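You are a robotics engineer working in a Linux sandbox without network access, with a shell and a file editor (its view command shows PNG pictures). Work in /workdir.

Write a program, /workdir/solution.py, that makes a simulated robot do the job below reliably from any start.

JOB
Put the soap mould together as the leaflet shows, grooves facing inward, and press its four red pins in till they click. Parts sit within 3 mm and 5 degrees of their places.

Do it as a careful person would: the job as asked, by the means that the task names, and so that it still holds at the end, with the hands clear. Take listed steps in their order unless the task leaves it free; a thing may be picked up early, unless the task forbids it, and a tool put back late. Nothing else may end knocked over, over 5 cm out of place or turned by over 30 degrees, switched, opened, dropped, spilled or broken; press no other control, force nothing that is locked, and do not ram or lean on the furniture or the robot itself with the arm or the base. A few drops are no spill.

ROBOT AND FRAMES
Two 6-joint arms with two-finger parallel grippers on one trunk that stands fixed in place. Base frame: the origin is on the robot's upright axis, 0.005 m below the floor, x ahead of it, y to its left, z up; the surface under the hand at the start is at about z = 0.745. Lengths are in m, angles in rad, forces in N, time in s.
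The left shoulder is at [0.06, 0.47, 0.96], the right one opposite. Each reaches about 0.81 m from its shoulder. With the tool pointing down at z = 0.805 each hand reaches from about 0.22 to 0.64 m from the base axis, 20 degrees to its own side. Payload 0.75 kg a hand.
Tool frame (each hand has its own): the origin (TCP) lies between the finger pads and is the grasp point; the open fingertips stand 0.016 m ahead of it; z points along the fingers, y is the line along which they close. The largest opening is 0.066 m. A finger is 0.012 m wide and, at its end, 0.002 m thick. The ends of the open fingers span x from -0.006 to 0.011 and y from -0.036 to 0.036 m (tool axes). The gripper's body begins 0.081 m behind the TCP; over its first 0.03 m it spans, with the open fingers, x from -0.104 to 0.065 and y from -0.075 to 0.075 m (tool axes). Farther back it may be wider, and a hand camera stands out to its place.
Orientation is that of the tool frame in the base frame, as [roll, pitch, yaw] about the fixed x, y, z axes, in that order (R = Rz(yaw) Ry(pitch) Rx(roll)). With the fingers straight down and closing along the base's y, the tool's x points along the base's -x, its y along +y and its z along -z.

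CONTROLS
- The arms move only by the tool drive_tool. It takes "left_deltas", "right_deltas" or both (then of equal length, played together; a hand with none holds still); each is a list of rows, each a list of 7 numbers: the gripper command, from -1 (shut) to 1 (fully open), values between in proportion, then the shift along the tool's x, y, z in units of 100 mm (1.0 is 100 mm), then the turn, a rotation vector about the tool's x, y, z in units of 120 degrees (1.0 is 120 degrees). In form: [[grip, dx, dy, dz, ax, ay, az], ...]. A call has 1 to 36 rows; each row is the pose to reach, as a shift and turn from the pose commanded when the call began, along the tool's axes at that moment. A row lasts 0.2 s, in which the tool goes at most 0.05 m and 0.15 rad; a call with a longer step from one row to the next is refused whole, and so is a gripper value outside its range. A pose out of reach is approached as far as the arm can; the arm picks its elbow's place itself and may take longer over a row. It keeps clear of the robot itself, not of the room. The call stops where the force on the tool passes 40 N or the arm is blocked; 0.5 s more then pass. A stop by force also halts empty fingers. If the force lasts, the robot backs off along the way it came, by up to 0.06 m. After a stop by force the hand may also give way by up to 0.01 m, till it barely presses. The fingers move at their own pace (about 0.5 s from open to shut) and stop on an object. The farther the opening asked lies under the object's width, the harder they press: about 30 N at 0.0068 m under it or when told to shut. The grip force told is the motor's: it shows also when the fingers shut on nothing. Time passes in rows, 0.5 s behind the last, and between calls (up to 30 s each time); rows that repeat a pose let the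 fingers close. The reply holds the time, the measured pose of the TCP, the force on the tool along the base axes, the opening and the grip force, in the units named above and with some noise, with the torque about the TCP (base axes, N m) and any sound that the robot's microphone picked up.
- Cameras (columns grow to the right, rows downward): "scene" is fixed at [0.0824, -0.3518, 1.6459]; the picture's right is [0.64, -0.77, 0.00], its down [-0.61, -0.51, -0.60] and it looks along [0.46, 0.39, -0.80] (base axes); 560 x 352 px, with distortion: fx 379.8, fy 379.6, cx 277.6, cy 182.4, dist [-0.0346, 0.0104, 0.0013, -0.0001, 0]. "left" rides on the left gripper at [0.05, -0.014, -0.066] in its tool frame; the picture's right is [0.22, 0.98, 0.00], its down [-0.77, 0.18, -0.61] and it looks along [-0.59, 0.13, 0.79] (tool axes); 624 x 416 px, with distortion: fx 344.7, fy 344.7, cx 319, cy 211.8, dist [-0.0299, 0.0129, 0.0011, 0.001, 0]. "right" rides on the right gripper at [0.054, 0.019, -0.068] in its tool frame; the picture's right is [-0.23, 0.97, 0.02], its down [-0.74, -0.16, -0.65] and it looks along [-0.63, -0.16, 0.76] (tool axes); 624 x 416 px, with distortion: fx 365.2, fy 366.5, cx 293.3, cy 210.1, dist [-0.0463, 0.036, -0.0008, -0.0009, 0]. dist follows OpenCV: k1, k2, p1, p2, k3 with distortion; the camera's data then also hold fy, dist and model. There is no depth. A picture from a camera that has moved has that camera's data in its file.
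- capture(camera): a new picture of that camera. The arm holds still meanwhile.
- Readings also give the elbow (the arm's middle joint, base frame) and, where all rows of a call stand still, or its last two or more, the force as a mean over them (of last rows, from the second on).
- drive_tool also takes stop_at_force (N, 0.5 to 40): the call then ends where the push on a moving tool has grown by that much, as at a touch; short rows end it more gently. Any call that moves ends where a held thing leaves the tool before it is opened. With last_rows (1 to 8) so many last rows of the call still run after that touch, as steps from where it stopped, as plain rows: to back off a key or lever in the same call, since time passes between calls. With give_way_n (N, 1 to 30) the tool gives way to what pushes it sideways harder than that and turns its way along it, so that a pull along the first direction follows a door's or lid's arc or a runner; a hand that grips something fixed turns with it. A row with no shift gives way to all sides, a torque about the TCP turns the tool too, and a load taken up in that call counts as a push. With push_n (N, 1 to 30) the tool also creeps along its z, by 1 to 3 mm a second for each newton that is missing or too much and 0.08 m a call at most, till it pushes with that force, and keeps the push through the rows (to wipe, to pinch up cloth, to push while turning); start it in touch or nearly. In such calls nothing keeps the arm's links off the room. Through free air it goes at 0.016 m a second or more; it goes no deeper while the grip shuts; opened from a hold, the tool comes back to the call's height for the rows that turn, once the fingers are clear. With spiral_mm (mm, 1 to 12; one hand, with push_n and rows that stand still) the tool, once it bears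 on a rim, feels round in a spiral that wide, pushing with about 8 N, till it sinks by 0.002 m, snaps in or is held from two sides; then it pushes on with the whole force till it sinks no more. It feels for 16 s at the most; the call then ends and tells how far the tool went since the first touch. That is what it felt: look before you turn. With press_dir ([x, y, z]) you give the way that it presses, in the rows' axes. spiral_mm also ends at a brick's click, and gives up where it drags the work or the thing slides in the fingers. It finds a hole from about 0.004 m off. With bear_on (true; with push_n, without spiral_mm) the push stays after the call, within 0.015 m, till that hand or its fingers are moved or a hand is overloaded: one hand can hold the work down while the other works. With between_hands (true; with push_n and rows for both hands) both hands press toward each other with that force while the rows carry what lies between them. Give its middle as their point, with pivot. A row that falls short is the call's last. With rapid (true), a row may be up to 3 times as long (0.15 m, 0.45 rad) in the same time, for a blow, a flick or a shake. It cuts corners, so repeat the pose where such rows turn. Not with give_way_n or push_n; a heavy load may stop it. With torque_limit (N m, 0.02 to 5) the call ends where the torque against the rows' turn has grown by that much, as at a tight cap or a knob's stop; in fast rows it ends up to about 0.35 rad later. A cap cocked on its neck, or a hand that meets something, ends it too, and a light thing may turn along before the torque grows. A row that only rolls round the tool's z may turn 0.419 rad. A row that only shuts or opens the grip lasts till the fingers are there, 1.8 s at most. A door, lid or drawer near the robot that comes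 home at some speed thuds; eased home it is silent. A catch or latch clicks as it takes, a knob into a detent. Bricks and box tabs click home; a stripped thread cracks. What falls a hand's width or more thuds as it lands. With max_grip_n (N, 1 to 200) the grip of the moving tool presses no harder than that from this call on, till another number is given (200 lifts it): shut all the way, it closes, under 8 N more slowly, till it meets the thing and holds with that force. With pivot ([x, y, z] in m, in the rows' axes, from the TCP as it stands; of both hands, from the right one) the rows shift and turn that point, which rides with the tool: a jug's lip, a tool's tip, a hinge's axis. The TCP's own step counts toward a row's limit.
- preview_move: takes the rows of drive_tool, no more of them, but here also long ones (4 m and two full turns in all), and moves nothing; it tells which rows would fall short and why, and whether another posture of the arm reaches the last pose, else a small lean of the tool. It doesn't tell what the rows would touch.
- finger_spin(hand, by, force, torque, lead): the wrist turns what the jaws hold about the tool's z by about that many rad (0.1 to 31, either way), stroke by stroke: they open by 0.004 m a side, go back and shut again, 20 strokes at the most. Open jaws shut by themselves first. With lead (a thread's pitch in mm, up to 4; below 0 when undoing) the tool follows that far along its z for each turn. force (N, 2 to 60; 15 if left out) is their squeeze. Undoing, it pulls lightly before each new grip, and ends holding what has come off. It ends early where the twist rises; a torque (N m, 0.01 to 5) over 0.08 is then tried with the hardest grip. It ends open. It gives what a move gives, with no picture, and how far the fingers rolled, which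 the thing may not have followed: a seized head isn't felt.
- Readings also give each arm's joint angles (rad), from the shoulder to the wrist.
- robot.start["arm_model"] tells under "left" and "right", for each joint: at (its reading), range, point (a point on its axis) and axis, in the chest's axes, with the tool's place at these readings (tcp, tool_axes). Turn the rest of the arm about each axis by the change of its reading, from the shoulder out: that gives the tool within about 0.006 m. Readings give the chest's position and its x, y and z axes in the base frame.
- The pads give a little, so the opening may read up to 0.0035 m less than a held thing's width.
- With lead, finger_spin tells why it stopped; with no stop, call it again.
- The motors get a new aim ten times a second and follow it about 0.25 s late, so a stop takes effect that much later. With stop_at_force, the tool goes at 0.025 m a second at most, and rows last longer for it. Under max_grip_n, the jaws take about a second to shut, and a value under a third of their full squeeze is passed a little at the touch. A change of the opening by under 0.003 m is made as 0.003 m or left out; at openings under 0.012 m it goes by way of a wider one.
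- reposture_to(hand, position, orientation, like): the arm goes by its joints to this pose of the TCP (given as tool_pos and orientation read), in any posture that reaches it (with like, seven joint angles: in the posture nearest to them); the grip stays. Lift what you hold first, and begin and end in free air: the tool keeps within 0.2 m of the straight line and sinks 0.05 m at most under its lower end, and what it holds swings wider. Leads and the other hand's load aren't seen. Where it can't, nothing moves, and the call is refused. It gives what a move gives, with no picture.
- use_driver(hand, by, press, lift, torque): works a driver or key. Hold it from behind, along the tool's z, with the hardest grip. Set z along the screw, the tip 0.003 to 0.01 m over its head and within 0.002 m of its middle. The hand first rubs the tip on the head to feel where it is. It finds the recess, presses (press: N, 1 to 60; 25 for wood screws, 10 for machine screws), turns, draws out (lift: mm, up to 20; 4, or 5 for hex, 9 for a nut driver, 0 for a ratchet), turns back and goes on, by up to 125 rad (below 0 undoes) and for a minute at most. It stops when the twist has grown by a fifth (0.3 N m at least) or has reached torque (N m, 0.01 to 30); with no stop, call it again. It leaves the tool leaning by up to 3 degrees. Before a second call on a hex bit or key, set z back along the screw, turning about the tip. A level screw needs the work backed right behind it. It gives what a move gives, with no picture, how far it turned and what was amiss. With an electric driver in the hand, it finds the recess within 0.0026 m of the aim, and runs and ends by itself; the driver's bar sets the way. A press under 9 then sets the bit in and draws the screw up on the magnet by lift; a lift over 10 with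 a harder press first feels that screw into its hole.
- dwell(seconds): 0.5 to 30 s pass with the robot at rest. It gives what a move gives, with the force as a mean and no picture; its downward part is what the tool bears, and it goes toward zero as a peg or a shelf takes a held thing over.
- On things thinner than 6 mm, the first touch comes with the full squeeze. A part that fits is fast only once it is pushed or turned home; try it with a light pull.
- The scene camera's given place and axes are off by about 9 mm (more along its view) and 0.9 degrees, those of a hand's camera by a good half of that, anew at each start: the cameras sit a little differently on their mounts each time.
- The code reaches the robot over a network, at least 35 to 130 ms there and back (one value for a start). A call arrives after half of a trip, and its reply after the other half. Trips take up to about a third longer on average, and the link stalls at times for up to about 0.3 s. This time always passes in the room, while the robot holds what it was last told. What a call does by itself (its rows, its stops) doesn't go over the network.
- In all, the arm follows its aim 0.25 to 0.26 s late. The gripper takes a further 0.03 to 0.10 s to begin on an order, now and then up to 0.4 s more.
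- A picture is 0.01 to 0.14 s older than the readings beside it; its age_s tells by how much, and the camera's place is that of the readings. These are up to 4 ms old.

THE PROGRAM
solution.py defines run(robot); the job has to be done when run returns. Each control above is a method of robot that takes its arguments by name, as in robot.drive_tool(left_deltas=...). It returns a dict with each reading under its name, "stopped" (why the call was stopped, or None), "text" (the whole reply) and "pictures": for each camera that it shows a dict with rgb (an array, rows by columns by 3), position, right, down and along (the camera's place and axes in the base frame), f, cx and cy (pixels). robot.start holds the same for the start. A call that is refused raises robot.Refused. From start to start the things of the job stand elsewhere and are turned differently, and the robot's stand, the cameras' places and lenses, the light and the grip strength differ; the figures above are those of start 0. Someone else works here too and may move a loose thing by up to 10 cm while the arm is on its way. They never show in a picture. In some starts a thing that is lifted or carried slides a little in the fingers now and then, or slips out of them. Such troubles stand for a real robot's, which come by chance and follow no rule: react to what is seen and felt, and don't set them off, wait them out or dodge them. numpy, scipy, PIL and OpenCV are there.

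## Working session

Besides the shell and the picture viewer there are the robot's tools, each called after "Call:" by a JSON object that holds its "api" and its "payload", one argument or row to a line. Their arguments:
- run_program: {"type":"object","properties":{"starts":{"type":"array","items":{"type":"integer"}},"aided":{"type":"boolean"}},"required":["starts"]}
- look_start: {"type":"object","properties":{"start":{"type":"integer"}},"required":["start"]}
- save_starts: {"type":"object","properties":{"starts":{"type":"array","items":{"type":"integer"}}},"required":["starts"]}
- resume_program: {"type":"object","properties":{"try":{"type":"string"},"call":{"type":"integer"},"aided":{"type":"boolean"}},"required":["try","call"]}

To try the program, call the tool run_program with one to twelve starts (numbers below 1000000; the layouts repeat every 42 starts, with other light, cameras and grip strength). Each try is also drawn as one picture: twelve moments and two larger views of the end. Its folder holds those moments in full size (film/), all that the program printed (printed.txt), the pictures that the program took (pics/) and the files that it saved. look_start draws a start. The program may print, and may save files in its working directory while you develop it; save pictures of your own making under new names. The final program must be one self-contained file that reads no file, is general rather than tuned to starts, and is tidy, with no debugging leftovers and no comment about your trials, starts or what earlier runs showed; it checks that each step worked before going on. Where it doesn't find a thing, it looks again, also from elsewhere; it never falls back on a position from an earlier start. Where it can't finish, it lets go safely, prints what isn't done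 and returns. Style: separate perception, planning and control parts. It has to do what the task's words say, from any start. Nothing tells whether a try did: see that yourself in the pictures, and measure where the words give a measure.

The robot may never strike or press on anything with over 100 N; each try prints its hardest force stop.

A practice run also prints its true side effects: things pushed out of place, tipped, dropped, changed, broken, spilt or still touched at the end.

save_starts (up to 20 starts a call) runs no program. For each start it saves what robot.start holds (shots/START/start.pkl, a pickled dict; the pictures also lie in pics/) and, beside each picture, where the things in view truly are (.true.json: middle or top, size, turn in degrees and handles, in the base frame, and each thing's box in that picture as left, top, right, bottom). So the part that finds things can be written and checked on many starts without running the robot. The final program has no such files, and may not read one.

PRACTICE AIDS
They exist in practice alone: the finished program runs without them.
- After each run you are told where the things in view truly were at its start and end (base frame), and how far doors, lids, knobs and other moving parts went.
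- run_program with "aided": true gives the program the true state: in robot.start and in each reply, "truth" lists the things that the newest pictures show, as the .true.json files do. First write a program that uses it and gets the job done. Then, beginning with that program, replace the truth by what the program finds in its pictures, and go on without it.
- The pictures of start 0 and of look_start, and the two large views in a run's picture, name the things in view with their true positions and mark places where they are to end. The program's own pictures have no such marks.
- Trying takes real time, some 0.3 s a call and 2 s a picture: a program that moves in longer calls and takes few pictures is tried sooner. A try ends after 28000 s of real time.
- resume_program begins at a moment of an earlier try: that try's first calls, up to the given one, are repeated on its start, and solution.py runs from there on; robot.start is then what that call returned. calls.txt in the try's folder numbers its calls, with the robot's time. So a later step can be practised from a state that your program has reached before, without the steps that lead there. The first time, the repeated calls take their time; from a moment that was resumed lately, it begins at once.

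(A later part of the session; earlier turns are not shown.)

```bash
cd /workdir && cat src/i_*.py src/j_*.py
```

```text
# ==================================================================================================
# Control: driving the soft arms. A joint moves only once its command leads it by more than its
# play. Pure shifts are carried out precisely; turns are not, and very small ones are left out.
# ==================================================================================================

ROW_SHIFT, ROW_TURN = 0.1, 120 * DEG  # the units of drive_tool
LEAST_TURN = 0.011
FREE_PACE, LOADED_PACE, SLOW_PACE = (0.042, 0.13), (0.036, 0.12), (0.012, 0.06)  # most in one row
JOINT_GRAIN = np.array([0.6, 0.8, 1.0, 1.2, 1.2, 1.2]) * 1e-3  # the least motion that shows
SAG = np.array([0, -10, 5, 2, -5, 0]) * 1e-3  # the lead that bears the arm's weight
PLAY = np.array([4.2, 27.5, 6.3, 2.3, 2.3, 3.0]) * 1e-3  # the shoulder's is per metre of reach
STIFFNESS = np.array([90, 290, 200, 55, 75, 40])  # N m per rad
EASE = np.array([0.6, 0.85, 0.5, 0, 0, 0])  # the share of its play by which an idle joint may be led
DOUBT = 0.006  # how far the record of a joint's command may be out
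DRAG_DOWN, WALL_WEIGHT = 2.3, 0.9  # N, as they show at the wrist


def read_joints(reading, side):
    """Joint angles that agree with the tool's reading and, where that is coarse, with their own."""
    tcp = frame(Rotation.from_euler("xyz", reading[f"{side}_orientation"]).as_matrix(),
                np.subtract(reading[f"{side}_tool_pos"], SHOULDER[side]))
    joints = solve_joints(tcp)
    misfit = np.copysign(np.delete(reading[f"{side}_joint angles"], 2), joints) - joints
    slopes = (solve_joints(nudge(tcp, 1e-6 * np.eye(6)[3:])) - joints) / 1e-6
    return joints + np.linalg.solve(slopes @ slopes.T + np.eye(3), slopes @ misfit) @ slopes


def play(joints):
    return PLAY * [1, length(link_frames(joints)[3][:2, 3]), 1, 1, 1, 1]


class Driver:
    """Turns joint paths into rows for drive_tool, and keeps the arms' models up to date."""

    def __init__(self, robot):
        self.robot, self.arms = robot, []
        for side in SIDES:
            tool = shift(*SHOULDER[side]) @ link_frames(read_joints(robot.start, side))[-1]
            picture = robot.capture(camera=side)["pictures"][side]
            self.arms.append(Arm(side, inverse(tool) @ camera_pose(picture), picture))
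        self.push, self.clicks = {}, 0
        self.take_in(robot.start)
        self.command = {arm: arm.joints - SAG for arm in self.arms}
        self.jaws = {arm: FULL_OPENING for arm in self.arms}
        self.drift = {}  # by how much the record has been amended, for an arm that is hemmed in

    def take_in(self, reading):
        self.reading = {key: value for key, value in reading.items() if key != "pictures"}  #DBG
        self.clicks += any(sound in reading.get("text", "") for sound in ("snap", "click"))
        for arm in self.arms:
            arm.joints, arm.opening = read_joints(reading, arm.side), reading[f"{arm.side}_opening"]
            wrist = apply(arm.tool(), [0, 0, -WRIST_TO_TCP])
            wrench = np.r_[reading[f"{arm.side}_ft_force"], reading[f"{arm.side}_wrist_torque"]]
            torque = -arm.jacobian(wrist)[:, 1] @ wrench
            self.push[arm] = torque / length(wrist[:2] - arm.mount[:2, 3]) - DRAG_DOWN
            if arm.load:
                arm.load.pose = arm.tool() @ arm.hold
                self.push[arm] += WALL_WEIGHT * ("wall" in arm.load.kind)

    def capture(self, arm=None):
        name = arm.side if arm else "scene"
        return View(self.robot.capture(camera=name)["pictures"][name], self.arms, arm)

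    def send(self, arm, commands, **options):
        """Plays joint commands, one to a row; tells whether all of them ran."""
        start, stopped = arm.joints, False
        for first in range(0, len(commands), 36):
            origin = link_frames(self.command[arm] + SAG)[-1]
            poses = link_frames(np.array(commands[first:first + 36]) + SAG)[-1]
            rows = offset(inverse(origin) @ poses, np.eye(4))
            for row, previous in zip(rows, [np.zeros(6), *rows]):
                if length(row[3:] - previous[3:]) < LEAST_TURN:
                    row[3:] = previous[3:]
            grip = np.full(len(rows), np.clip(2 * self.jaws[arm] / FULL_OPENING - 1, -1, 1))
            deltas = np.c_[grip, rows[:, :3] / ROW_SHIFT, rows[:, 3:] / ROW_TURN]
            try:
                reply = self.robot.drive_tool(**{f"{arm.side}_deltas": deltas.tolist()}, **options)
            except self.robot.Refused as refusal:
                raise Setback(f"the {arm.side} arm refused a move") from refusal
            self.take_in(reply)
            self.command[arm] = solve_joints(origin @ nudge(np.eye(4), rows[-1])) - SAG
            if stopped := bool(reply["stopped"]):
                break
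        if stopped:
            self.command[arm] = arm.joints - SAG
        elif self.push[arm] < 1.5:
            self.reckon_command(arm, start, [*commands[:-1], self.command[arm]])
        for hand in self.arms:
            if hand.load and hand.opening < EMPTY_OPENING:
                raise Setback(f"the {hand.load.kind} slipped out of the {hand.side} hand")
        return not stopped

    def reckon_command(self, arm, start, commands):
        """Renews the record of the command from where the joints are and which way they came."""
        expected, width, motion = start, play(arm.joints), arm.joints - start
        for command in commands:
            expected = np.clip(expected, command - width, command + width)
        unforeseen = (expected == start) & (np.abs(motion) > 2.5 * JOINT_GRAIN)
        lead = np.where(unforeseen, np.sign(motion) * width, commands[-1] - expected)
        amendment = arm.joints + lead - commands[-1]
        if arm in self.drift:
            amendment = np.clip(self.drift[arm] + amendment, -DOUBT, DOUBT) - self.drift[arm]
            self.drift[arm] += amendment
        self.command[arm] = commands[-1] + amendment

    def hem_in(self, arm, hemmed=True):
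        """Notes whether the tool may be held back by what it touches, so that trims don't wind it up."""
        if hemmed:
            self.drift.setdefault(arm, np.zeros(6))
        else:
            self.drift.pop(arm, None)

    def rows(self, arm, commands, pace):
        """Thins a path of joint commands out to as few rows as the pace allows."""
        commands = joint_path([self.command[arm], *commands], 0.008)
        poses = link_frames(commands)[-1]
        steps = offset(poses[1:], poses[:-1])
        time = np.r_[0, np.cumsum((length(steps.reshape(-1, 2, 3)) / pace).max(1))]
        count = int(time[-1]) + 1
        return [*commands[np.searchsorted(time, np.arange(1, count) * time[-1] / count)], commands[-1]]

    def transit(self, arm, way):
        self.hem_in(arm, False)
        rows = self.rows(arm, way[1:], LOADED_PACE if arm.load else FREE_PACE)
        if not self.send(arm, rows + rows[-1:]) or travel(arm.joints, way[-1]) > 0.25:
            raise Setback(f"the {arm.side} arm was stopped on its way")

    def glide(self, arm, goal, pace=SLOW_PACE, **options):
        """Takes up the joints' play, then moves the tool along a straight line."""
        twist = offset(goal, arm.tool())
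        count = int(max(length(twist[:3]) / pace[0], length(twist[3:]) / pace[1])) + 1
        path = arm.solve(nudge(arm.tool(), np.linspace(0, twist, count + 1)))
        if joint_margin(path).min() < min(joint_margin(arm.joints) - 0.02, -0.08):
            raise Setback(f"the {arm.side} arm cannot reach that far")
        commands, reached = [self.command[arm]], arm.joints
        for joints in path[1:]:
            moving = np.abs(joints - reached) > JOINT_GRAIN
            lead = np.sign(joints - reached) * play(joints)
            for aim in (reached, joints) if len(commands) == 1 else (joints,):
                commands.append(np.where(moving, aim + lead, commands[-1]))
            reached = np.where(moving, joints, reached)
        return self.send(arm, joint_path(commands, 0.14)[1:], **options)

    def best_shift(self, arm, slopes, wanted, guess):
        """The pure shift of the command that does most of what is wanted, and what it leaves undone."""
        joints_per_shift = np.linalg.inv(arm.jacobian(arm.tool()[:3, 3]))[:, :3]
        widths = np.outer((0.8, 1.15), play(arm.joints))[:, None]
        slack = np.clip(self.command[arm] - arm.joints, -play(arm.joints), play(arm.joints))
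        present = self.command[arm] - arm.joints + slack * (widths / play(arm.joints) - 1)
        for reach, step in ((0.008, 0.0008), (0.0012, 0.0002)):
            shifts = guess + grid(*[span(reach, step)] * 3)
            leads = present + shifts @ joints_per_shift.T
            left = wanted - (leads - np.clip(leads, -widths, widths)) @ slopes.T
            shrug = np.maximum(widths - leads, 0)[0, :, 1]  # the shoulder is best kept ready to sink
            best = np.argmin((left ** 2).sum(2).mean(0) + length(shifts) / 0.04 + shrug / 0.012)
            guess = shifts[best]
        return guess, left[:, best].mean(0)

    def best_command(self, arm, slopes, wanted):
        """The command that does what is wanted with the fewest joints, reversed as little as may be."""
        present, width, options = self.command[arm] - arm.joints, play(arm.joints), []
        for used in grid(*[(0, 1)] * 6):
            columns = slopes * used
            change = np.linalg.solve(columns.T @ columns + np.eye(6) / 0.1 ** 2, columns.T @ wanted)
            scatter = 0.3 * JOINT_GRAIN ** 2 + (0.08 * (np.sign(change) * width - present)) ** 2
            cost = np.sum((columns @ change - wanted) ** 2) + (columns ** 2 @ scatter).sum()
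            options.append((cost, change))
        change = min(options, key=lambda option: option[0])[1]
        at_ease = np.clip(present, -EASE * width, EASE * width)
        return arm.joints + np.where(change != 0, change + np.sign(change) * width, at_ease)

    def trim(self, arm, points, misses, weights, may_turn=True):
        """Makes up small misses of points that ride with the tool, if it can by a pure shift."""
        slopes = np.vstack([weight @ arm.jacobian(point)[:3] for point, weight in zip(points, weights)])
        wanted = (weights @ misses[..., None]).ravel()
        step, left = self.best_shift(arm, slopes, wanted, misses.mean(0))
        if not may_turn or np.abs(left).max() < 0.9:
            note("   shift", step / MM, left)  #DBG
            return self.shift_by(arm, step)
        command = self.best_command(arm, slopes, wanted)
        poses = link_frames(np.array([self.command[arm], command]))[-1]
        rows = self.rows(arm, [command], FREE_PACE)
        if length(offset(*poses)[3:]) < 1.5 * LEAST_TURN:  # so go by a detour within the shoulder's play
            detour = 1.5 * np.copysign(play(arm.joints), arm.joints - command) * np.eye(6)[1]
            rows = [command + detour, command]
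        note("   turn", (command - self.command[arm]) * 1e3, len(rows))  #DBG
        return self.send(arm, rows)

    def shift_by(self, arm, step):
        steps = np.linspace(0, step, int(length(step) / 0.005) + 2)[1:]
        pose = link_frames(self.command[arm] + SAG)[-1]
        return self.send(arm, solve_joints(shift(*steps.T) @ pose) - SAG)

    def settle(self, arm, goal, marks, tolerances, riding=np.eye(4), tries=5):
        """Trims a frame that rides with the tool to a goal, till its marks are within tolerances."""
        weights = goal[:3, :3].T / np.array(tolerances)[..., None]
        for attempt in range(tries + 1):
            points, patience = apply(arm.tool() @ riding, marks), 1 + 0.5 * attempt / max(tries, 1)
            misses = apply(goal, marks) - points
            note("  settle", misses[:2] @ goal[:3, :3] / MM, self.push[arm])  #DBG
            if np.abs(weights @ misses[..., None]).max() < patience:
                return True
            if attempt < tries:
                self.trim(arm, points, misses, weights / patience)
        return False

    def press(self, arm, point, aim, force):
        """Shifts a point that rides with the tool to an aim, where it is to bear down with a force."""
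        slopes = arm.jacobian(point)[:3]
        bend = -force * slopes[2] / STIFFNESS
        lead = bend + np.clip(bend / 0.004, -1, 1) * play(arm.joints)
        return self.shift_by(arm, aim - point + slopes @ (arm.joints + lead - self.command[arm]))

    def drag(self, arm, goal):
        """Commands a pose, however far the tool trails it."""
        return self.send(arm, self.rows(arm, [arm.solve(goal)], (0.003, 0.02)))

    def set_jaws(self, arm, opening, rows=2):
        self.jaws[arm] = opening
        self.send(arm, [self.command[arm]] * rows)
# ==================================================================================================
# Control: looking, picking and handing over
# ==================================================================================================

TIP_AND_PALM = np.array([[0, 0, 0.01], [0, 0, -0.05], [0.06, 0, 0.01]])  # marks to steer a hand by


class Skills:
    def __init__(self, driver, bench):
        self.driver, self.bench = driver, bench

    def go(self, arm, posture):
        """Takes an arm to a posture through free air, sending the other one to rest if need be."""
        other = self.bench.other(arm)
        crowded = gap_between(arm.balls(posture, loaded=True), other.balls()) < ELBOW_ROOM
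        way = None if crowded and not other.load else plan_transit(self.bench, arm, posture)
        if way is None and not other.load and (away := plan_transit(self.bench, other, other.rest)) is not None:
            self.driver.transit(other, away)
            way = plan_transit(self.bench, arm, posture)
        if way is None:
            raise Setback(f"the {arm.side} arm finds no free way")
        self.driver.transit(arm, way)

    def look(self, arm, target, distance, earlier=()):
        self.driver.jaws[arm] = FULL_OPENING
        self.go(arm, plan_look(self.bench, arm, target, distance, earlier))
        return self.driver.capture(arm)

    def reach(self, arm, goal, tolerance):
        """Takes the open hand straight to a pose, to within a tolerance across its fingers."""
        tolerances = np.array([[2, 1, 2], [9, 4, 9], [9, 3, 9]]) * tolerance
        ran, touching = self.driver.glide(arm, goal, stop_at_force=20), self.driver.push[arm] > 5
        if not ran or touching and length(offset(arm.tool(), goal)[:3]) > 0.004:
            raise Setback(f"the {arm.side} hand met something")
        self.driver.hem_in(arm, touching)
        self.driver.settle(arm, goal, TIP_AND_PALM, tolerances, tries=3)

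    def rise(self, arm, height=HOVER):
        self.driver.glide(arm, shift(z=height) @ arm.tool())

    def grip(self, arm, part, width):
        self.driver.set_jaws(arm, 0, rows=4)
        note(" grip", arm.opening / MM, width / MM, self.driver.reading[f"{arm.side}_gripper_force"])  #DBG
        if not max(width - 0.0055, EMPTY_OPENING) < arm.opening < width + 0.003:
            self.driver.set_jaws(arm, max(width, arm.opening) + 0.012)
            raise Setback(f"the {arm.side} hand missed the {part.kind}")
        arm.load, arm.hold, arm.failures = part, inverse(arm.tool()) @ part.pose, 0

    def release(self, arm, room):
        arm.load = None
        self.driver.set_jaws(arm, min(arm.opening + room, FULL_OPENING), rows=3)
        self.driver.hem_in(arm, False)

    def pick(self, arm, part, grasp):
        driver, bench = self.driver, self.bench
        variant = pick_variants(part)[0][pick_costs(bench, arm, part, grasp[None]).argmin()]
        overview = self.look(arm, part.middle, 0.15 + 0.3 * part.size[0])
        if not track_part([overview], bench, part):
            raise Setback(f"the {part.kind} is not where it was")
        self.go(arm, arm.solve(shift(z=HOVER) @ part.pose @ variant @ grasp.poses))
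        close_up = driver.capture(arm)
        if not track_part([overview, close_up], bench, part) or belied([close_up], bench, [part]):
            raise Setback(f"the {part.kind} has been moved")
        goal = part.pose @ variant @ grasp.poses
        driver.jaws[arm] = pick_openings(bench, part, goal[None], grasp.widths[None])[0][0]
        goal = shift(z=max(bench.table - lowest_tip(goal, driver.jaws[arm]) - 0.5 * MM, 0)) @ goal
        self.reach(arm, shift(z=0.03) @ goal, 1.2 * MM)
        self.reach(arm, goal, 0.8 * MM)
        self.grip(arm, part, grasp.widths)
        arm.hold = arm.hold @ variant
        self.rise(arm, HOVER + 0.01)

    def hand_over(self, giver, grasp):
        driver, bench = self.driver, self.bench
        taker, part = bench.other(giver), giver.load
        driver.jaws[taker] = FULL_OPENING
        self.go(giver, giver.solve(plan_meeting(bench, giver, grasp) @ inverse(giver.hold)))
        self.go(taker, plan_watch(bench, taker, [giver.joints]))
        views = [driver.capture(taker), driver.capture(giver)]
        find_load(views, bench, giver, carried=True)
        self.go(taker, taker.solve(part.pose @ grasp.poses @ shift(z=-HOVER)))
        views.append(driver.capture(taker))
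        found = find_load(views, bench, giver)
        keep("hold", views, part, bench.parts)  #DBG
        if not found:
            raise Setback(f"the {part.kind} cannot be made out in the {giver.side} hand")
        goal = part.pose @ grasp.poses
        driver.jaws[taker] = grasp.widths + 0.014
        try:
            self.reach(taker, goal @ shift(z=-0.03), 2 * MM)
            self.reach(taker, goal, 0.8 * MM)
            self.grip(taker, part, grasp.widths)
            self.release(giver, 0.018)
        finally:
            idle = giver if taker.load else taker
            driver.glide(idle, plan_retreat(bench, idle), LOADED_PACE)

    def put_down(self, arm, goal):
        driver, part = self.driver, arm.load
        self.go(arm, arm.solve(shift(z=HOVER + 0.02) @ goal))
        for height in (0.02, *np.arange(0.012, -0.011, -0.003)):
            if not driver.glide(arm, shift(z=height) @ goal) or driver.push[arm] > 3:
                break
        self.release(arm, 0.02)
        part.pose = goal @ arm.hold
        self.rise(arm)

    def press_home(self, pin):
        """Bears down on a pin with the shut fingertips, harder and harder till it clicks."""
        driver, bench = self.driver, self.bench
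        arm, goal = plan_press(bench, pin)
        edge, watcher = apply(inverse(goal), pin.top), bench.other(arm)
        driver.jaws[arm], driver.jaws[watcher] = 0, FULL_OPENING
        self.go(arm, arm.solve(shift(z=HOVER) @ goal))
        self.go(watcher, plan_watch(bench, watcher, [arm.joints, arm.solve(goal)], pin))
        self.inspect(pin)
        if pin.checked:
            return
        goal = shift(*pin.top - apply(goal, edge)) @ goal
        self.reach(arm, shift(z=0.006) @ goal, 0.7 * MM)
        driver.hem_in(arm)
        clicks, force, home = driver.clicks, 2, pin.top[2] - bench.misses(pin)[0, 2]
        point = apply(arm.tool(), edge)
        while driver.clicks == clicks and force < 36 and point[2] > home - 0.004:
            ran = driver.press(arm, point, np.r_[pin.top[:2], point[2] - 0.002], force)
            before, point = point, apply(arm.tool(), edge)
            note(" press", force, driver.push[arm], (point - np.r_[pin.top[:2], home]) / MM, np.array(driver.reading[f"{arm.side}_ft_force"]))  #DBG
            sunk = before[2] - point[2]
            force = max(force + 3 * (sunk < 0.0015) - 3 * (sunk > 0.004), 2) if ran else np.inf
        pin.checked = driver.clicks > clicks or abs(point[2] - home) < 0.0035
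        pin.pose = bench.seat_pose("pin", pin.seat) @ shift(z=0 if pin.checked else max(point[2] - home, 0))
        driver.press(arm, point, point + [0, 0, 0.006], -3)
        self.rise(arm)

    def inspect(self, part):
        """Measures where a part that has been let go in the mould has come to rest."""
        bench = self.bench
        views = [self.driver.capture(arm) for arm in bench.arms]
        found = find_seated(views, bench, part) > POOR
        keep("placed", views, part, bench.parts)  #DBG
        if found:
            track_mould(views, bench)
            bench.judge(part)
        if not found or part.seat is None:
            raise Setback(f"the {part.kind} does not sit in its place")

    def draw_base(self, arm, tool, hook, distance):
        """Hooks the shut fingers behind the liner and draws the base toward the robot."""
        driver, base = self.driver, self.bench.base
        way, fingers = -base.pose[:3, 1], finger_points(0, np.linspace(FINGERTIP, 0, 17)).reshape(-1, 3)
        low = apply(inverse(base.pose) @ tool, fingers) - hook
        slack = low[low[:, 2] < LINER[2] * MM, 1].min()
        driver.jaws[arm] = 0
        self.go(arm, arm.solve(shift(z=HOVER) @ tool))
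        self.reach(arm, shift(z=0.01) @ tool, 1.5 * MM)
        driver.glide(arm, shift(z=-0.004) @ tool)
        for aim in np.arange(0.004, slack + distance + 0.04, 0.004):
            ran = driver.drag(arm, shift(*aim * way) @ shift(z=-0.008) @ tool)
            moved = arm.tool()[:3, 3] - tool[:3, 3]
            note(" drag", aim / MM, moved @ base.pose[:3, :3] / MM, np.array(driver.reading[f"{arm.side}_ft_force"]))  #DBG
            if not ran or moved @ way > slack + distance - 0.003:
                break
        base.pose = drawn(base, hook, moved @ way - slack)
        self.rise(arm)


# ==================================================================================================
# Control: setting a part into its seat while the other hand's camera watches
# ==================================================================================================

OVER, UNDER = 0.0025, 0.003  # how far over a gate a part is lined up, and how far under it is then sent
STEP_DOWN = 0.005  # so little that a part which is caught bears only a few newtons


class Fitting:
    """One hand's work of setting its load into a seat."""

    def __init__(self, skills, arm, index):
        self.skills, self.driver, self.bench = skills, skills.driver, skills.bench
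        self.arm, self.part, self.index = arm, arm.load, index
        self.gate = GATES[self.part.kind][0]  # the next one
        self.aside = np.zeros(2)  # how far off its place the part is aimed, along the seat's axes
        self.variant = self.choose_variant()

    def choose_variant(self):
        costs = place_costs(self.bench, self.arm, self.part, self.index, grasp_of(self.arm), 0.03)
        if not np.isfinite(costs.min()):
            raise Setback(f"the {self.part.kind} has slid too far in the fingers")
        return seat_variants(self.part)[0][costs.argmin()]

    @property
    def level(self):
        return self.gate[0] * MM * self.part.scale

    def goal(self, height):
        """Where the part should be at a height over its seat."""
        berth = self.bench.berth(self.part.kind, self.index, self.gate)
        return berth @ shift(*self.aside, height) @ self.variant

    def heights(self):
        """How far the part's leading points are over their places."""
        marks = self.part.marks[:-1]
        return (apply(self.part.pose, marks) - apply(self.goal(0), marks))[:, 2]

    def is_through(self):
        return self.heights().max() < self.level - 0.0012

    def watch(self, carried=False):
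        views = [self.driver.capture(arm) for arm in self.bench.arms]
        found = find_load(views, self.bench, self.arm, carried)
        keep("watch", views, self.part, self.bench.parts)  #DBG
        if not found:
            raise Setback(f"the {self.part.kind} cannot be made out in the {self.arm.side} hand")
        track_mould(views, self.bench, self.arm)
        note(" AT", self.level / MM, (apply(self.part.pose, self.part.marks) - apply(self.goal(0), self.part.marks)) @ (self.goal(0) @ inverse(self.variant))[:3, :3] / MM, "push", self.driver.push[self.arm])  #DBG
        keep("watch", views, self.part, self.bench.parts)  #DBG

    def move_to(self, height):
        self.driver.glide(self.arm, self.goal(height) @ inverse(self.arm.hold))
        self.watch()

    def approach(self):
        arm, watcher = self.arm, self.bench.other(self.arm)
        heights = self.level + OVER, 0, HOVER + 0.015
        postures = [arm.solve(self.goal(height) @ inverse(arm.hold)) for height in heights]
        self.skills.go(arm, postures[-1])
        self.driver.jaws[watcher] = FULL_OPENING
        self.skills.go(watcher, plan_watch(self.bench, watcher, postures))
        self.watch(carried=True)
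        self.variant = self.choose_variant()
        self.move_to(self.level + 0.012)
        self.steer(self.heights().mean(), 3, slack=1.5)

    def tolerances(self, leeway):
        return np.array([[0.55, 0.45, leeway]] * (len(self.part.marks) - 1) + [[2, 1.2, 9]]) * MM

    def steer(self, height, tries, leeway=1.6, slack=1.0):
        """Trims the part to its place at a height, give or take a leeway (in mm) up and down."""
        tolerances = slack * self.tolerances(leeway)
        return self.driver.settle(self.arm, self.goal(height), self.part.marks, tolerances, self.arm.hold, tries)

    def lower(self, height):
        """Steers the part down by pure shifts, as far as it goes freely."""
        marks, top = self.part.marks, self.heights().mean()
        steps = np.linspace(top, height, int(np.ceil(max(top - height, 0) / STEP_DOWN)) + 1)[1:]
        for aim in [*steps, *height - np.array([0.5, 1, 2]) * MM]:
            if self.heights().mean() < height + 1 * MM:
                break
            points, goal = apply(self.part.pose, marks), self.goal(aim)
            weights = goal[:3, :3].T / self.tolerances(1.2)[..., None]
            self.driver.trim(self.arm, points, apply(goal, marks) - points, weights, may_turn=False)
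            if self.heights().mean() > aim + 1.5 * MM and self.driver.push[self.arm] > 2:
                break

    def line_up(self, height, leeway=1.6, slack=1.0):
        self.lower(height)
        for attempt in range(4):
            self.watch()
            if attempt == 3 or self.steer(height, 0, leeway, slack * (1 + 0.2 * attempt)):
                break
            self.steer(height, 5, leeway, slack)

    def feel(self, proper, actual):
        """Slides the part, which bears lightly on a rim, toward the opening at one of its crossings."""
        seat = self.bench.seat_pose(self.part.kind, self.index) @ shift(z=self.level) @ self.variant
        mark = apply(inverse(seat), proper)
        way = unit((actual - apply(self.part.pose, mark)) * [1, 1, 0])
        for _ in range(8):
            note("  feel", (actual - apply(self.part.pose, mark)) / MM, self.driver.push[self.arm])  #DBG
            if self.is_through() or (actual - apply(self.part.pose, mark)) @ way < -0.2 * MM:
                break
            self.driver.shift_by(self.arm, 1.2 * MM * way)
        self.watch()

    def pass_gate(self):
        first, at_liner = self.gate == GATES[self.part.kind][0], self.gate[1] == "base"
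        for attempt in range(10):
            if at_liner:
                self.aside = np.array([0, -0.7 - (0.3 if first else 0.6) * attempt]) * MM
            else:
                self.aside = 0.15 * MM * attempt * np.array([np.cos(2.4 * attempt), np.sin(2.4 * attempt)])
            self.driver.hem_in(self.arm, not first)
            self.line_up(self.level + OVER, slack=2 if at_liner and not first else 1)
            self.driver.hem_in(self.arm)
            self.lower(self.level - UNDER)
            self.watch()
            for crossing in self.bench.crossings(self.part.kind, self.index, self.gate)[::1 - attempt % 2 * 2]:
                if not self.is_through():
                    note("CAUGHT", self.part.kind, self.index, self.gate, self.heights() / MM)  #DBG
                    checkpoint(self.skills.job, "caught")  #DBG
                    self.feel(*crossing)
            if self.is_through():
                note("THROUGH", self.part.kind, self.index, self.gate, "attempt", attempt)  #DBG
                self.aside = np.zeros(2)
                return
            self.move_to(self.level + 0.008)
        raise Setback(f"the {self.part.kind} does not go in")

    def set_down(self):
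        if self.part.kind == "pin":
            return self.lower(0.012)
        self.line_up(1.0 * MM, leeway=1.0, slack=1 if "long" in self.part.kind else 2.5)
        if self.heights().min() > 0.004:
            raise Setback(f"the {self.part.kind} does not go down")
        self.lower(self.heights().mean() - self.heights().min())

    def let_go(self):
        part = self.part
        self.skills.release(self.arm, 0.026 if part.kind == "long wall" else 0.014)
        part.pose, part.seat = part.pose @ inverse(self.variant), self.index
        self.skills.rise(self.arm)

    def perform(self):
        part, first = self.part, self.gate
        self.approach()
        checkpoint(self.skills.job, "over")  #DBG
        try:
            for self.gate in GATES[part.kind]:
                self.pass_gate()
            self.set_down()
        finally:
            self.gate = first
            if self.arm.load and self.is_through():  # to lift it now could carry other parts along
                self.let_go()
        if part.kind != "pin":
            self.driver.set_jaws(self.arm, FULL_OPENING, rows=1)
            self.skills.inspect(part)
```

```bash
cd /workdir && cat src/k_*.py src/f_*.py
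```

```text
# ==================================================================================================
# The job
# ==================================================================================================

NOMINAL_TABLE = 0.745
MOST_STEPS, MOST_SETBACKS = 150, 8  # in all, and in a row
MOST_SETBACKS = 4  #DBG
SURVEYS = (((0.28, 0.02), (0.34, 0.24), (0.56, 0.22), (0.47, 0.35), (0.6, 0.44), (0.38, 0.46)),
           ((0.36, 0.08), (0.22, 0.16), (0.26, 0.38), (0.5, 0.56), (0.7, 0.5), (0.68, 0.3), (0.45, 0.2)))


class Job:
    def __init__(self, robot):
        self.driver = Driver(robot)
        self.bench = Bench(self.driver.arms, NOMINAL_TABLE)
        self.skills = Skills(self.driver, self.bench)
        self.skills.job = self  #DBG
        self.router = None
        self.agenda = [self.get_bearings, self.take_stock, self.draw_base_near]  # to do before going on
        self.reviewed = False  # whether the mould has been looked over since it was last touched

    def locate_base(self):
        bench, views = self.bench, [self.driver.capture()]
        for arm in bench.arms:
            self.skills.go(arm, arm.rest)
        base = None if bench.setbacks else find_base(views + [self.driver.capture()], bench.table)
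        for x, y in np.roll([(0.46, 0.06), (0.46, -0.06), (0.46, 0.2), (0.46, -0.2), (0.36, 0.01)],
                            -bench.setbacks, 0):
            if base is None:
                arm = bench.arms[int(y < 0)]
                base = find_base([self.skills.look(arm, np.array([x, y, bench.table]), 0.42)], bench.table)
                self.skills.go(arm, arm.rest)
        if base is None:
            raise Setback("the mould's base is not to be seen")
        bench.base = base

    def get_bearings(self):
        """Finds the base, and calibrates both arms on it."""
        bench, views = self.bench, []
        for arm in bench.arms:
            arm.set_errors(0 * arm.errors)
        self.locate_base()
        for arm in bench.arms:
            for posture in plan_calibration(bench, arm, 11):
                self.skills.go(arm, posture)
                views.append(self.driver.capture(arm))
            self.skills.go(arm, arm.rest)
        views = calibrate(bench.arms, bench.base, views)
        if min(sum(view.arm is arm for view in views) for arm in bench.arms) < 8 - bench.setbacks:
            raise Setback("the pictures of the base disagree")
        bench.table, bench.home = bench.base.pose[2, 3], bench.base.pose
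        bench.parts = [bench.base, find_leaflet(views + [self.driver.capture()], bench)]

    def look_at_mould(self, count=2):
        """Finds the mould anew in at least so many views, and gives them."""
        bench, views = self.bench, []
        for distance, arm in itertools.product((0.3, 0.36, 0.44), bench.arms):
            if not arm.load:
                views.append(self.skills.look(arm, bench.base.middle, distance, views))
                if len(views) >= count and find_mould(views, bench):
                    return views
        raise Setback("the mould is not to be found")

    def take_stock(self, views=()):
        """Looks over the table for the loose things, and again from elsewhere if any are lacking."""
        bench, views = self.bench, list(views)
        for targets in SURVEYS:
            for arm, sign in zip(bench.arms, (1, -1)):
                for target in np.c_[np.multiply(targets, [1, sign]), [bench.table] * len(targets)]:
                    if bench.outline is None or bench.inset(target) > -0.03:
                        views.append(self.skills.look(arm, target, 0.35))
                self.skills.go(arm, arm.rest)
            keep("stock", views, bench)  #DBG
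            bench.outline = find_outline(views, bench.table)
            bench.fence = find_fence(bench.outline)
            find_stock(views, bench)
            note("STOCK", len(bench.parts), [kind for kind in SEATS if lacking(bench, kind)])  #DBG
            sure = all(part.quality > GOOD for part in bench.loose)
            if sure and not any(lacking(bench, kind) for kind in (*SEATS, "block")):
                break

    def draw_base_near(self):
        for _ in range(3):
            if plan := plan_draw(self.bench):
                self.skills.draw_base(*plan)
                self.look_at_mould()

    def review(self):
        views = self.look_at_mould(4)
        keep("review", views, self.bench)  #DBG
        review_mould(views, self.bench)
        self.reviewed = True

    def recover(self):
        """Gets the hands clear after a setback, and looks at things anew."""
        bench = self.bench
        self.get_clear()
        views = self.look_at_mould()
        if any(arm.load for arm in bench.arms):
            review_mould(views, bench)
        else:
            self.take_stock(views)

    def get_clear(self):
        bench = self.bench
        for arm in bench.arms:
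            if arm.load and arm.opening < EMPTY_OPENING:
                bench.parts.remove(arm.load)
                arm.load = None
        for arm in bench.arms:
            if bench.clearance(*arm.balls(loaded=True)) < ELBOW_ROOM / 2:
                self.skills.rise(arm)

    def advance(self):
        """Takes the next step toward filling one of the seats whose turn it is."""
        bench, skills, self.reviewed = self.bench, self.skills, False
        kinds, indices = zip(*bench.due_seats)
        for arm in bench.arms:
            if arm.load and arm.load.kind != kinds[0]:
                return skills.put_down(arm, plan_lay_aside(bench, arm))
        for part in bench.mould[1:]:
            if not part.checked and not any(arm.load for arm in bench.arms):
                return skills.press_home(part)
        if not self.router or self.router.sample.kind != kinds[0]:
            self.router = Router(bench, kinds[0])
        step = self.router.next_step(indices)
        note("ROUTE", harness.rdesc(step))  #DBG
        if step.action == "pick":
            skills.pick(step.arm, step.part, step.target)
        elif step.action == "hand over":
            skills.hand_over(step.arm, step.target)
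        elif step.action == "put down":
            skills.put_down(step.arm, step.target)
        else:
            Fitting(skills, step.arm, step.target).perform()

    def work(self):
        bench, fewest = self.bench, len(self.bench.open_seats)
        for _ in range(MOST_STEPS):
            if bench.setbacks >= MOST_SETBACKS or self.reviewed and not bench.open_seats:
                break
            try:
                if self.agenda:
                    self.agenda[0]()
                    self.agenda.pop(0)
                elif bench.open_seats:
                    self.advance()
                else:
                    self.review()
                checkpoint(self, f"step{14 - len(bench.open_seats)}")  #DBG
            except Setback as setback:
                print(f"Setback: {setback}.")
                note("SETBACK", setback)  #DBG
                bench.setbacks += 1
                for arm in bench.arms:
                    arm.failures += 1
                if bench.parts and self.recover not in self.agenda:
                    self.agenda.insert(0, self.recover)
                checkpoint(self, "setback")  #DBG
            if len(bench.open_seats) < fewest:
                bench.setbacks, fewest = 0, len(bench.open_seats)
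        self.finish()

    def finish(self):
        """Lays down what is still held, takes the hands away and tells how the job stands."""
        bench = self.bench
        with suppress(Setback):
            self.get_clear()
        for arm in bench.arms:
            with suppress(Setback):
                if arm.load:
                    self.skills.put_down(arm, plan_lay_aside(bench, arm))
            with suppress(Setback):
                self.skills.go(arm, arm.rest)
        undone = [kind for kind, _ in bench.open_seats]
        undone += [part.kind for part in bench.parts if part.checked and not bench.sits(part)]
        for kind in SEATS:
            if kind in undone:
                print(f"Not done: {undone.count(kind)} of the {kind}s are not in place.")
        if not undone:
            print("The mould is put together and its pins are pressed home.")
        note("FINISH", undone)  #DBG


def run(robot):
    Job(robot).work()
# ==================================================================================================
# Perception: keeping track of the loose parts, the mould and the hands' loads
# ==================================================================================================

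POOR, GOOD = 0.3, 0.45  # qualities of a fit


def hold_basis(tool, part):
    """Turns twists about the fingertips, along the tool's axes, into twists of a held part."""
    axes, lever = tool[:3, :3], part.pose[:3, 3] - apply(tool, [0, 0, 0.01])
    return np.block([[axes, np.cross(axes.T, lever).T], [np.zeros((3, 3)), axes]])


def hold_spread(tool, part, looseness=1.0):
    """How unsure a held part's pose is: mostly along the pads, and a little by the arm's readings."""
    basis = hold_basis(tool, part) * looseness * [0.003, 0.0005, 0.003, 0.02, 0.06, 0.012]
    return basis @ basis.T + spread(0.3 * MM, 0.0015)


def pad_twists(tool, part, along, deep, pitch):
    """Twists of a part between the pads: all combinations of some steps along x and z and round y."""
    return grid(along, [0], deep, [0], pitch, [0]) @ hold_basis(tool, part).T


def slide_along(views, bench, part, covariance):
    """Moves a bar to where it fits best along its length, which its long edges alone don't tell."""
    pose, finds = part.pose, []
    twists = np.outer(span(0.009, 0.001), np.r_[pose[:3, 0], 0, 0, 0])
    for slide in span(0.045, 0.015):
        part.pose = pose @ shift(slide)
        finds.append((try_pose(views, [part], bench.parts, covariance, twists) - abs(slide), part.pose))
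    part.pose = max(finds, key=lambda find: find[0])[1]
    note("  slide", np.array([q for q, _ in finds]) * 100, length(part.pose[:3, 3] - pose[:3, 3]) / MM)  #DBG


def find_load(views, bench, arm, carried=False):
    """Searches for how the load lies between the fingers, first near where it was, then widely."""
    part, tool = arm.load, arm.tool()

    def attempt(x, z, pitch):
        part.pose = tool @ shift(x, 0, z + 0.01) @ turn("y", pitch) @ shift(z=-0.01) @ arm.hold
        twists = pad_twists(tool, part, span(0.007, 0.001), span(0.007, 0.001), span(0.09, 0.01))
        return try_pose(views, [part], bench.parts, hold_spread(tool, part), twists), part.pose

    quality, pose = attempt(0, 0, 0)
    first = quality  #DBG
    slips = grid(span(0.024, 0.012), (0, 0.012, -0.012), span(0.48, 0.16))
    for slip in slips[np.argsort(length(slips * [1, 1, 0.06]))[1:]]:
        if quality > GOOD:
            break
        found = attempt(*slip)
        if found[0] > quality + 0.06:
            quality, pose = found
    note(" load", first, quality, offset(inverse(tool) @ pose @ inverse(arm.hold), np.eye(4)) * 1e3, arm.opening / MM)  #DBG
    if quality > POOR:
        part.pose = pose
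        if carried and part.kind != "pin":
            slide_along(views, bench, part, hold_spread(tool, part))
        arm.hold = inverse(tool) @ part.pose
    part.pose = tool @ arm.hold
    return quality > POOR


def follow(views, bench, parts, reach=0.008):
    """Looks for some resting parts near where they were; leaves them there if the fit is poor."""
    before = parts[0].pose
    twists = sliding_twists(before, span(reach, reach / 6), span(reach, reach / 8), span(6 * reach, reach))
    quality = try_pose(views, parts, bench.parts, part_spread(parts[0]), twists)
    note("  follow", parts[0].kind, len(parts), quality, offset(parts[0].pose, before) * 1e3)  #DBG
    if quality < POOR:
        move_together(parts, before)
    return quality > POOR


def belied(views, bench, parts):
    """Whether some parts should show well in the views, but don't."""
    found, expected = Fit(trace_all(views, parts, bench.parts, 4), None).evidence(width=2.0)
    return expected > 40 and found < POOR * expected


def track_part(views, bench, part):
    """Fits a loose part and its neighbours anew; tells whether it is still about where it was."""
    others, before = [other for other in bench.loose if other is not part], part.middle
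    for holder in others:
        if holder.kind == "holder" and part.gap_to(holder) < -0.002:
            follow(views, bench, [part] + [other for other in others if other.gap_to(holder) < -0.002])
    for other in others:
        if part.gap_to(other) < 0.04:
            follow(views, bench, [other], 0.003)
    found = follow(views, bench, [part])
    if found and part.kind != "pin":
        slide_along(views, bench, part, part_spread(part))
    keep("part", views, part, bench.parts)  #DBG
    return found and length(part.middle - before) < 0.02


def find_seated(views, bench, part):
    """Finds how a part lies in its seat, which may be some way up or askew; gives the fit's quality."""
    if part.kind == "pin":
        ways = shift(z=np.arange(0, 0.05, 0.008))
    else:
        first, second = grid(*[[0] + [height * MM for height, _ in GATES[part.kind]]] * 2).T
        ways = shift(z=(first + second) / 2) @ turn("y", (first - second) / part.size[0])
    twists = grid(span(0.003, 0.001), span(0.003, 0.001), span(0.004, 0.001), [0], [0], [0])
    views, finds = closest_views(views, part, 4) or views, []
    for part.pose in (part.pose, *bench.seat_pose(part.kind, part.seat) @ ways):
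        covariance = flat_spread(1 * MM, 0.01, 2 * MM, 0.015)
        finds.append((try_pose(views, [part], bench.parts, covariance, twists) - 0.04 * bool(finds), part.pose))
    quality, part.pose = max(finds, key=lambda find: find[0])
    note("  seated", part.kind, part.seat, np.array([q for q, _ in finds]) * 100)  #DBG
    return quality


def review_mould(views, bench):
    """Checks the parts in the mould, and looks for any more in the seats whose turn it is."""
    for part in bench.mould[:0:-1]:
        pose = part.pose
        if find_seated(views, bench, part) > GOOD:
            bench.judge(part)
            continue
        part.pose = pose
        if not part.checked or bench.is_free(part) and belied(views, bench, [part]):
            bench.parts.remove(part)
    for kind, index in bench.open_seats:
        part = Part(kind, bench.seat_pose(kind, index), bench.base.scale, index)
        vacant = all((other.kind, other.seat) != (kind, index) for other in bench.parts)
        if vacant and (kind, index) in bench.due_seats and find_seated(views, bench, part) > GOOD:
            doubles = [other for other in bench.parts if other.kind == kind and part.gap_to(other) < 0]
            if all(other in bench.loose for other in doubles):
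                bench.parts = [other for other in bench.parts if other not in doubles] + [part]
                bench.judge(part)


def find_mould(views, bench):
    """Finds the mould anew, wherever it may have been moved; tells whether that worked."""
    mould, rough, finds = bench.mould, find_base(views, bench.table), []
    for pose in [bench.base.pose] + ([rough.pose] if rough else []):
        move_together(mould, pose)
        twists = sliding_twists(pose, span(0.016, 0.002), span(0.016, 0.002), span(0.07, 0.01))
        finds.append((try_pose(views, mould, bench.parts, flat_spread(0.004, 0.02), twists), bench.base.pose))
    quality, pose = max(finds, key=lambda find: find[0])
    move_together(mould, pose)
    note("mould", quality, pose[:3, 3] / MM, yaw_of(pose) / DEG)  #DBG
    return quality > POOR


def track_mould(views, bench, arm=None):
    """Fits the mould as a whole, then part by part together with an arm's load."""
    mould, pinned = bench.mould, sum(part.kind == "pin" and part.checked for part in bench.mould) > 1
    before = bench.base.pose  #DBG
    for part in mould[1:]:
        if pinned and part.checked:
            part.pose = bench.seat_pose(part.kind, part.seat)
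    if belied(views, bench, mould) and not follow(views, bench, mould):
        raise Setback("the mould is not where it was")
    fit(views, bench.parts, [(mould, flat_spread(0.4 * MM, 0.002))])
    groups = [([arm.load], hold_spread(arm.tool(), arm.load, 0.3))] if arm else []
    for part in mould[1:]:
        if part.checked and not pinned and belied(views, bench, [part]):
            follow(views, bench, [part])
        play = flat_spread(0.15 * MM, 0.0015) if pinned else flat_spread(0.3 * MM, 0.003)
        groups.append(([part], play if part.checked else spread(0.001, 0.01)))
    result = fit(views, bench.parts, groups, [bench.base])
    note("  mould", result.quality(*mould), offset(bench.base.pose, before)[[0, 1, 5]] * 1e3, *[bench.misses(p)[:2, :2] / MM for p in mould if "wall" in p.kind])  #DBG
    if arm:
        arm.hold = inverse(arm.tool()) @ arm.load.pose
    return result
```

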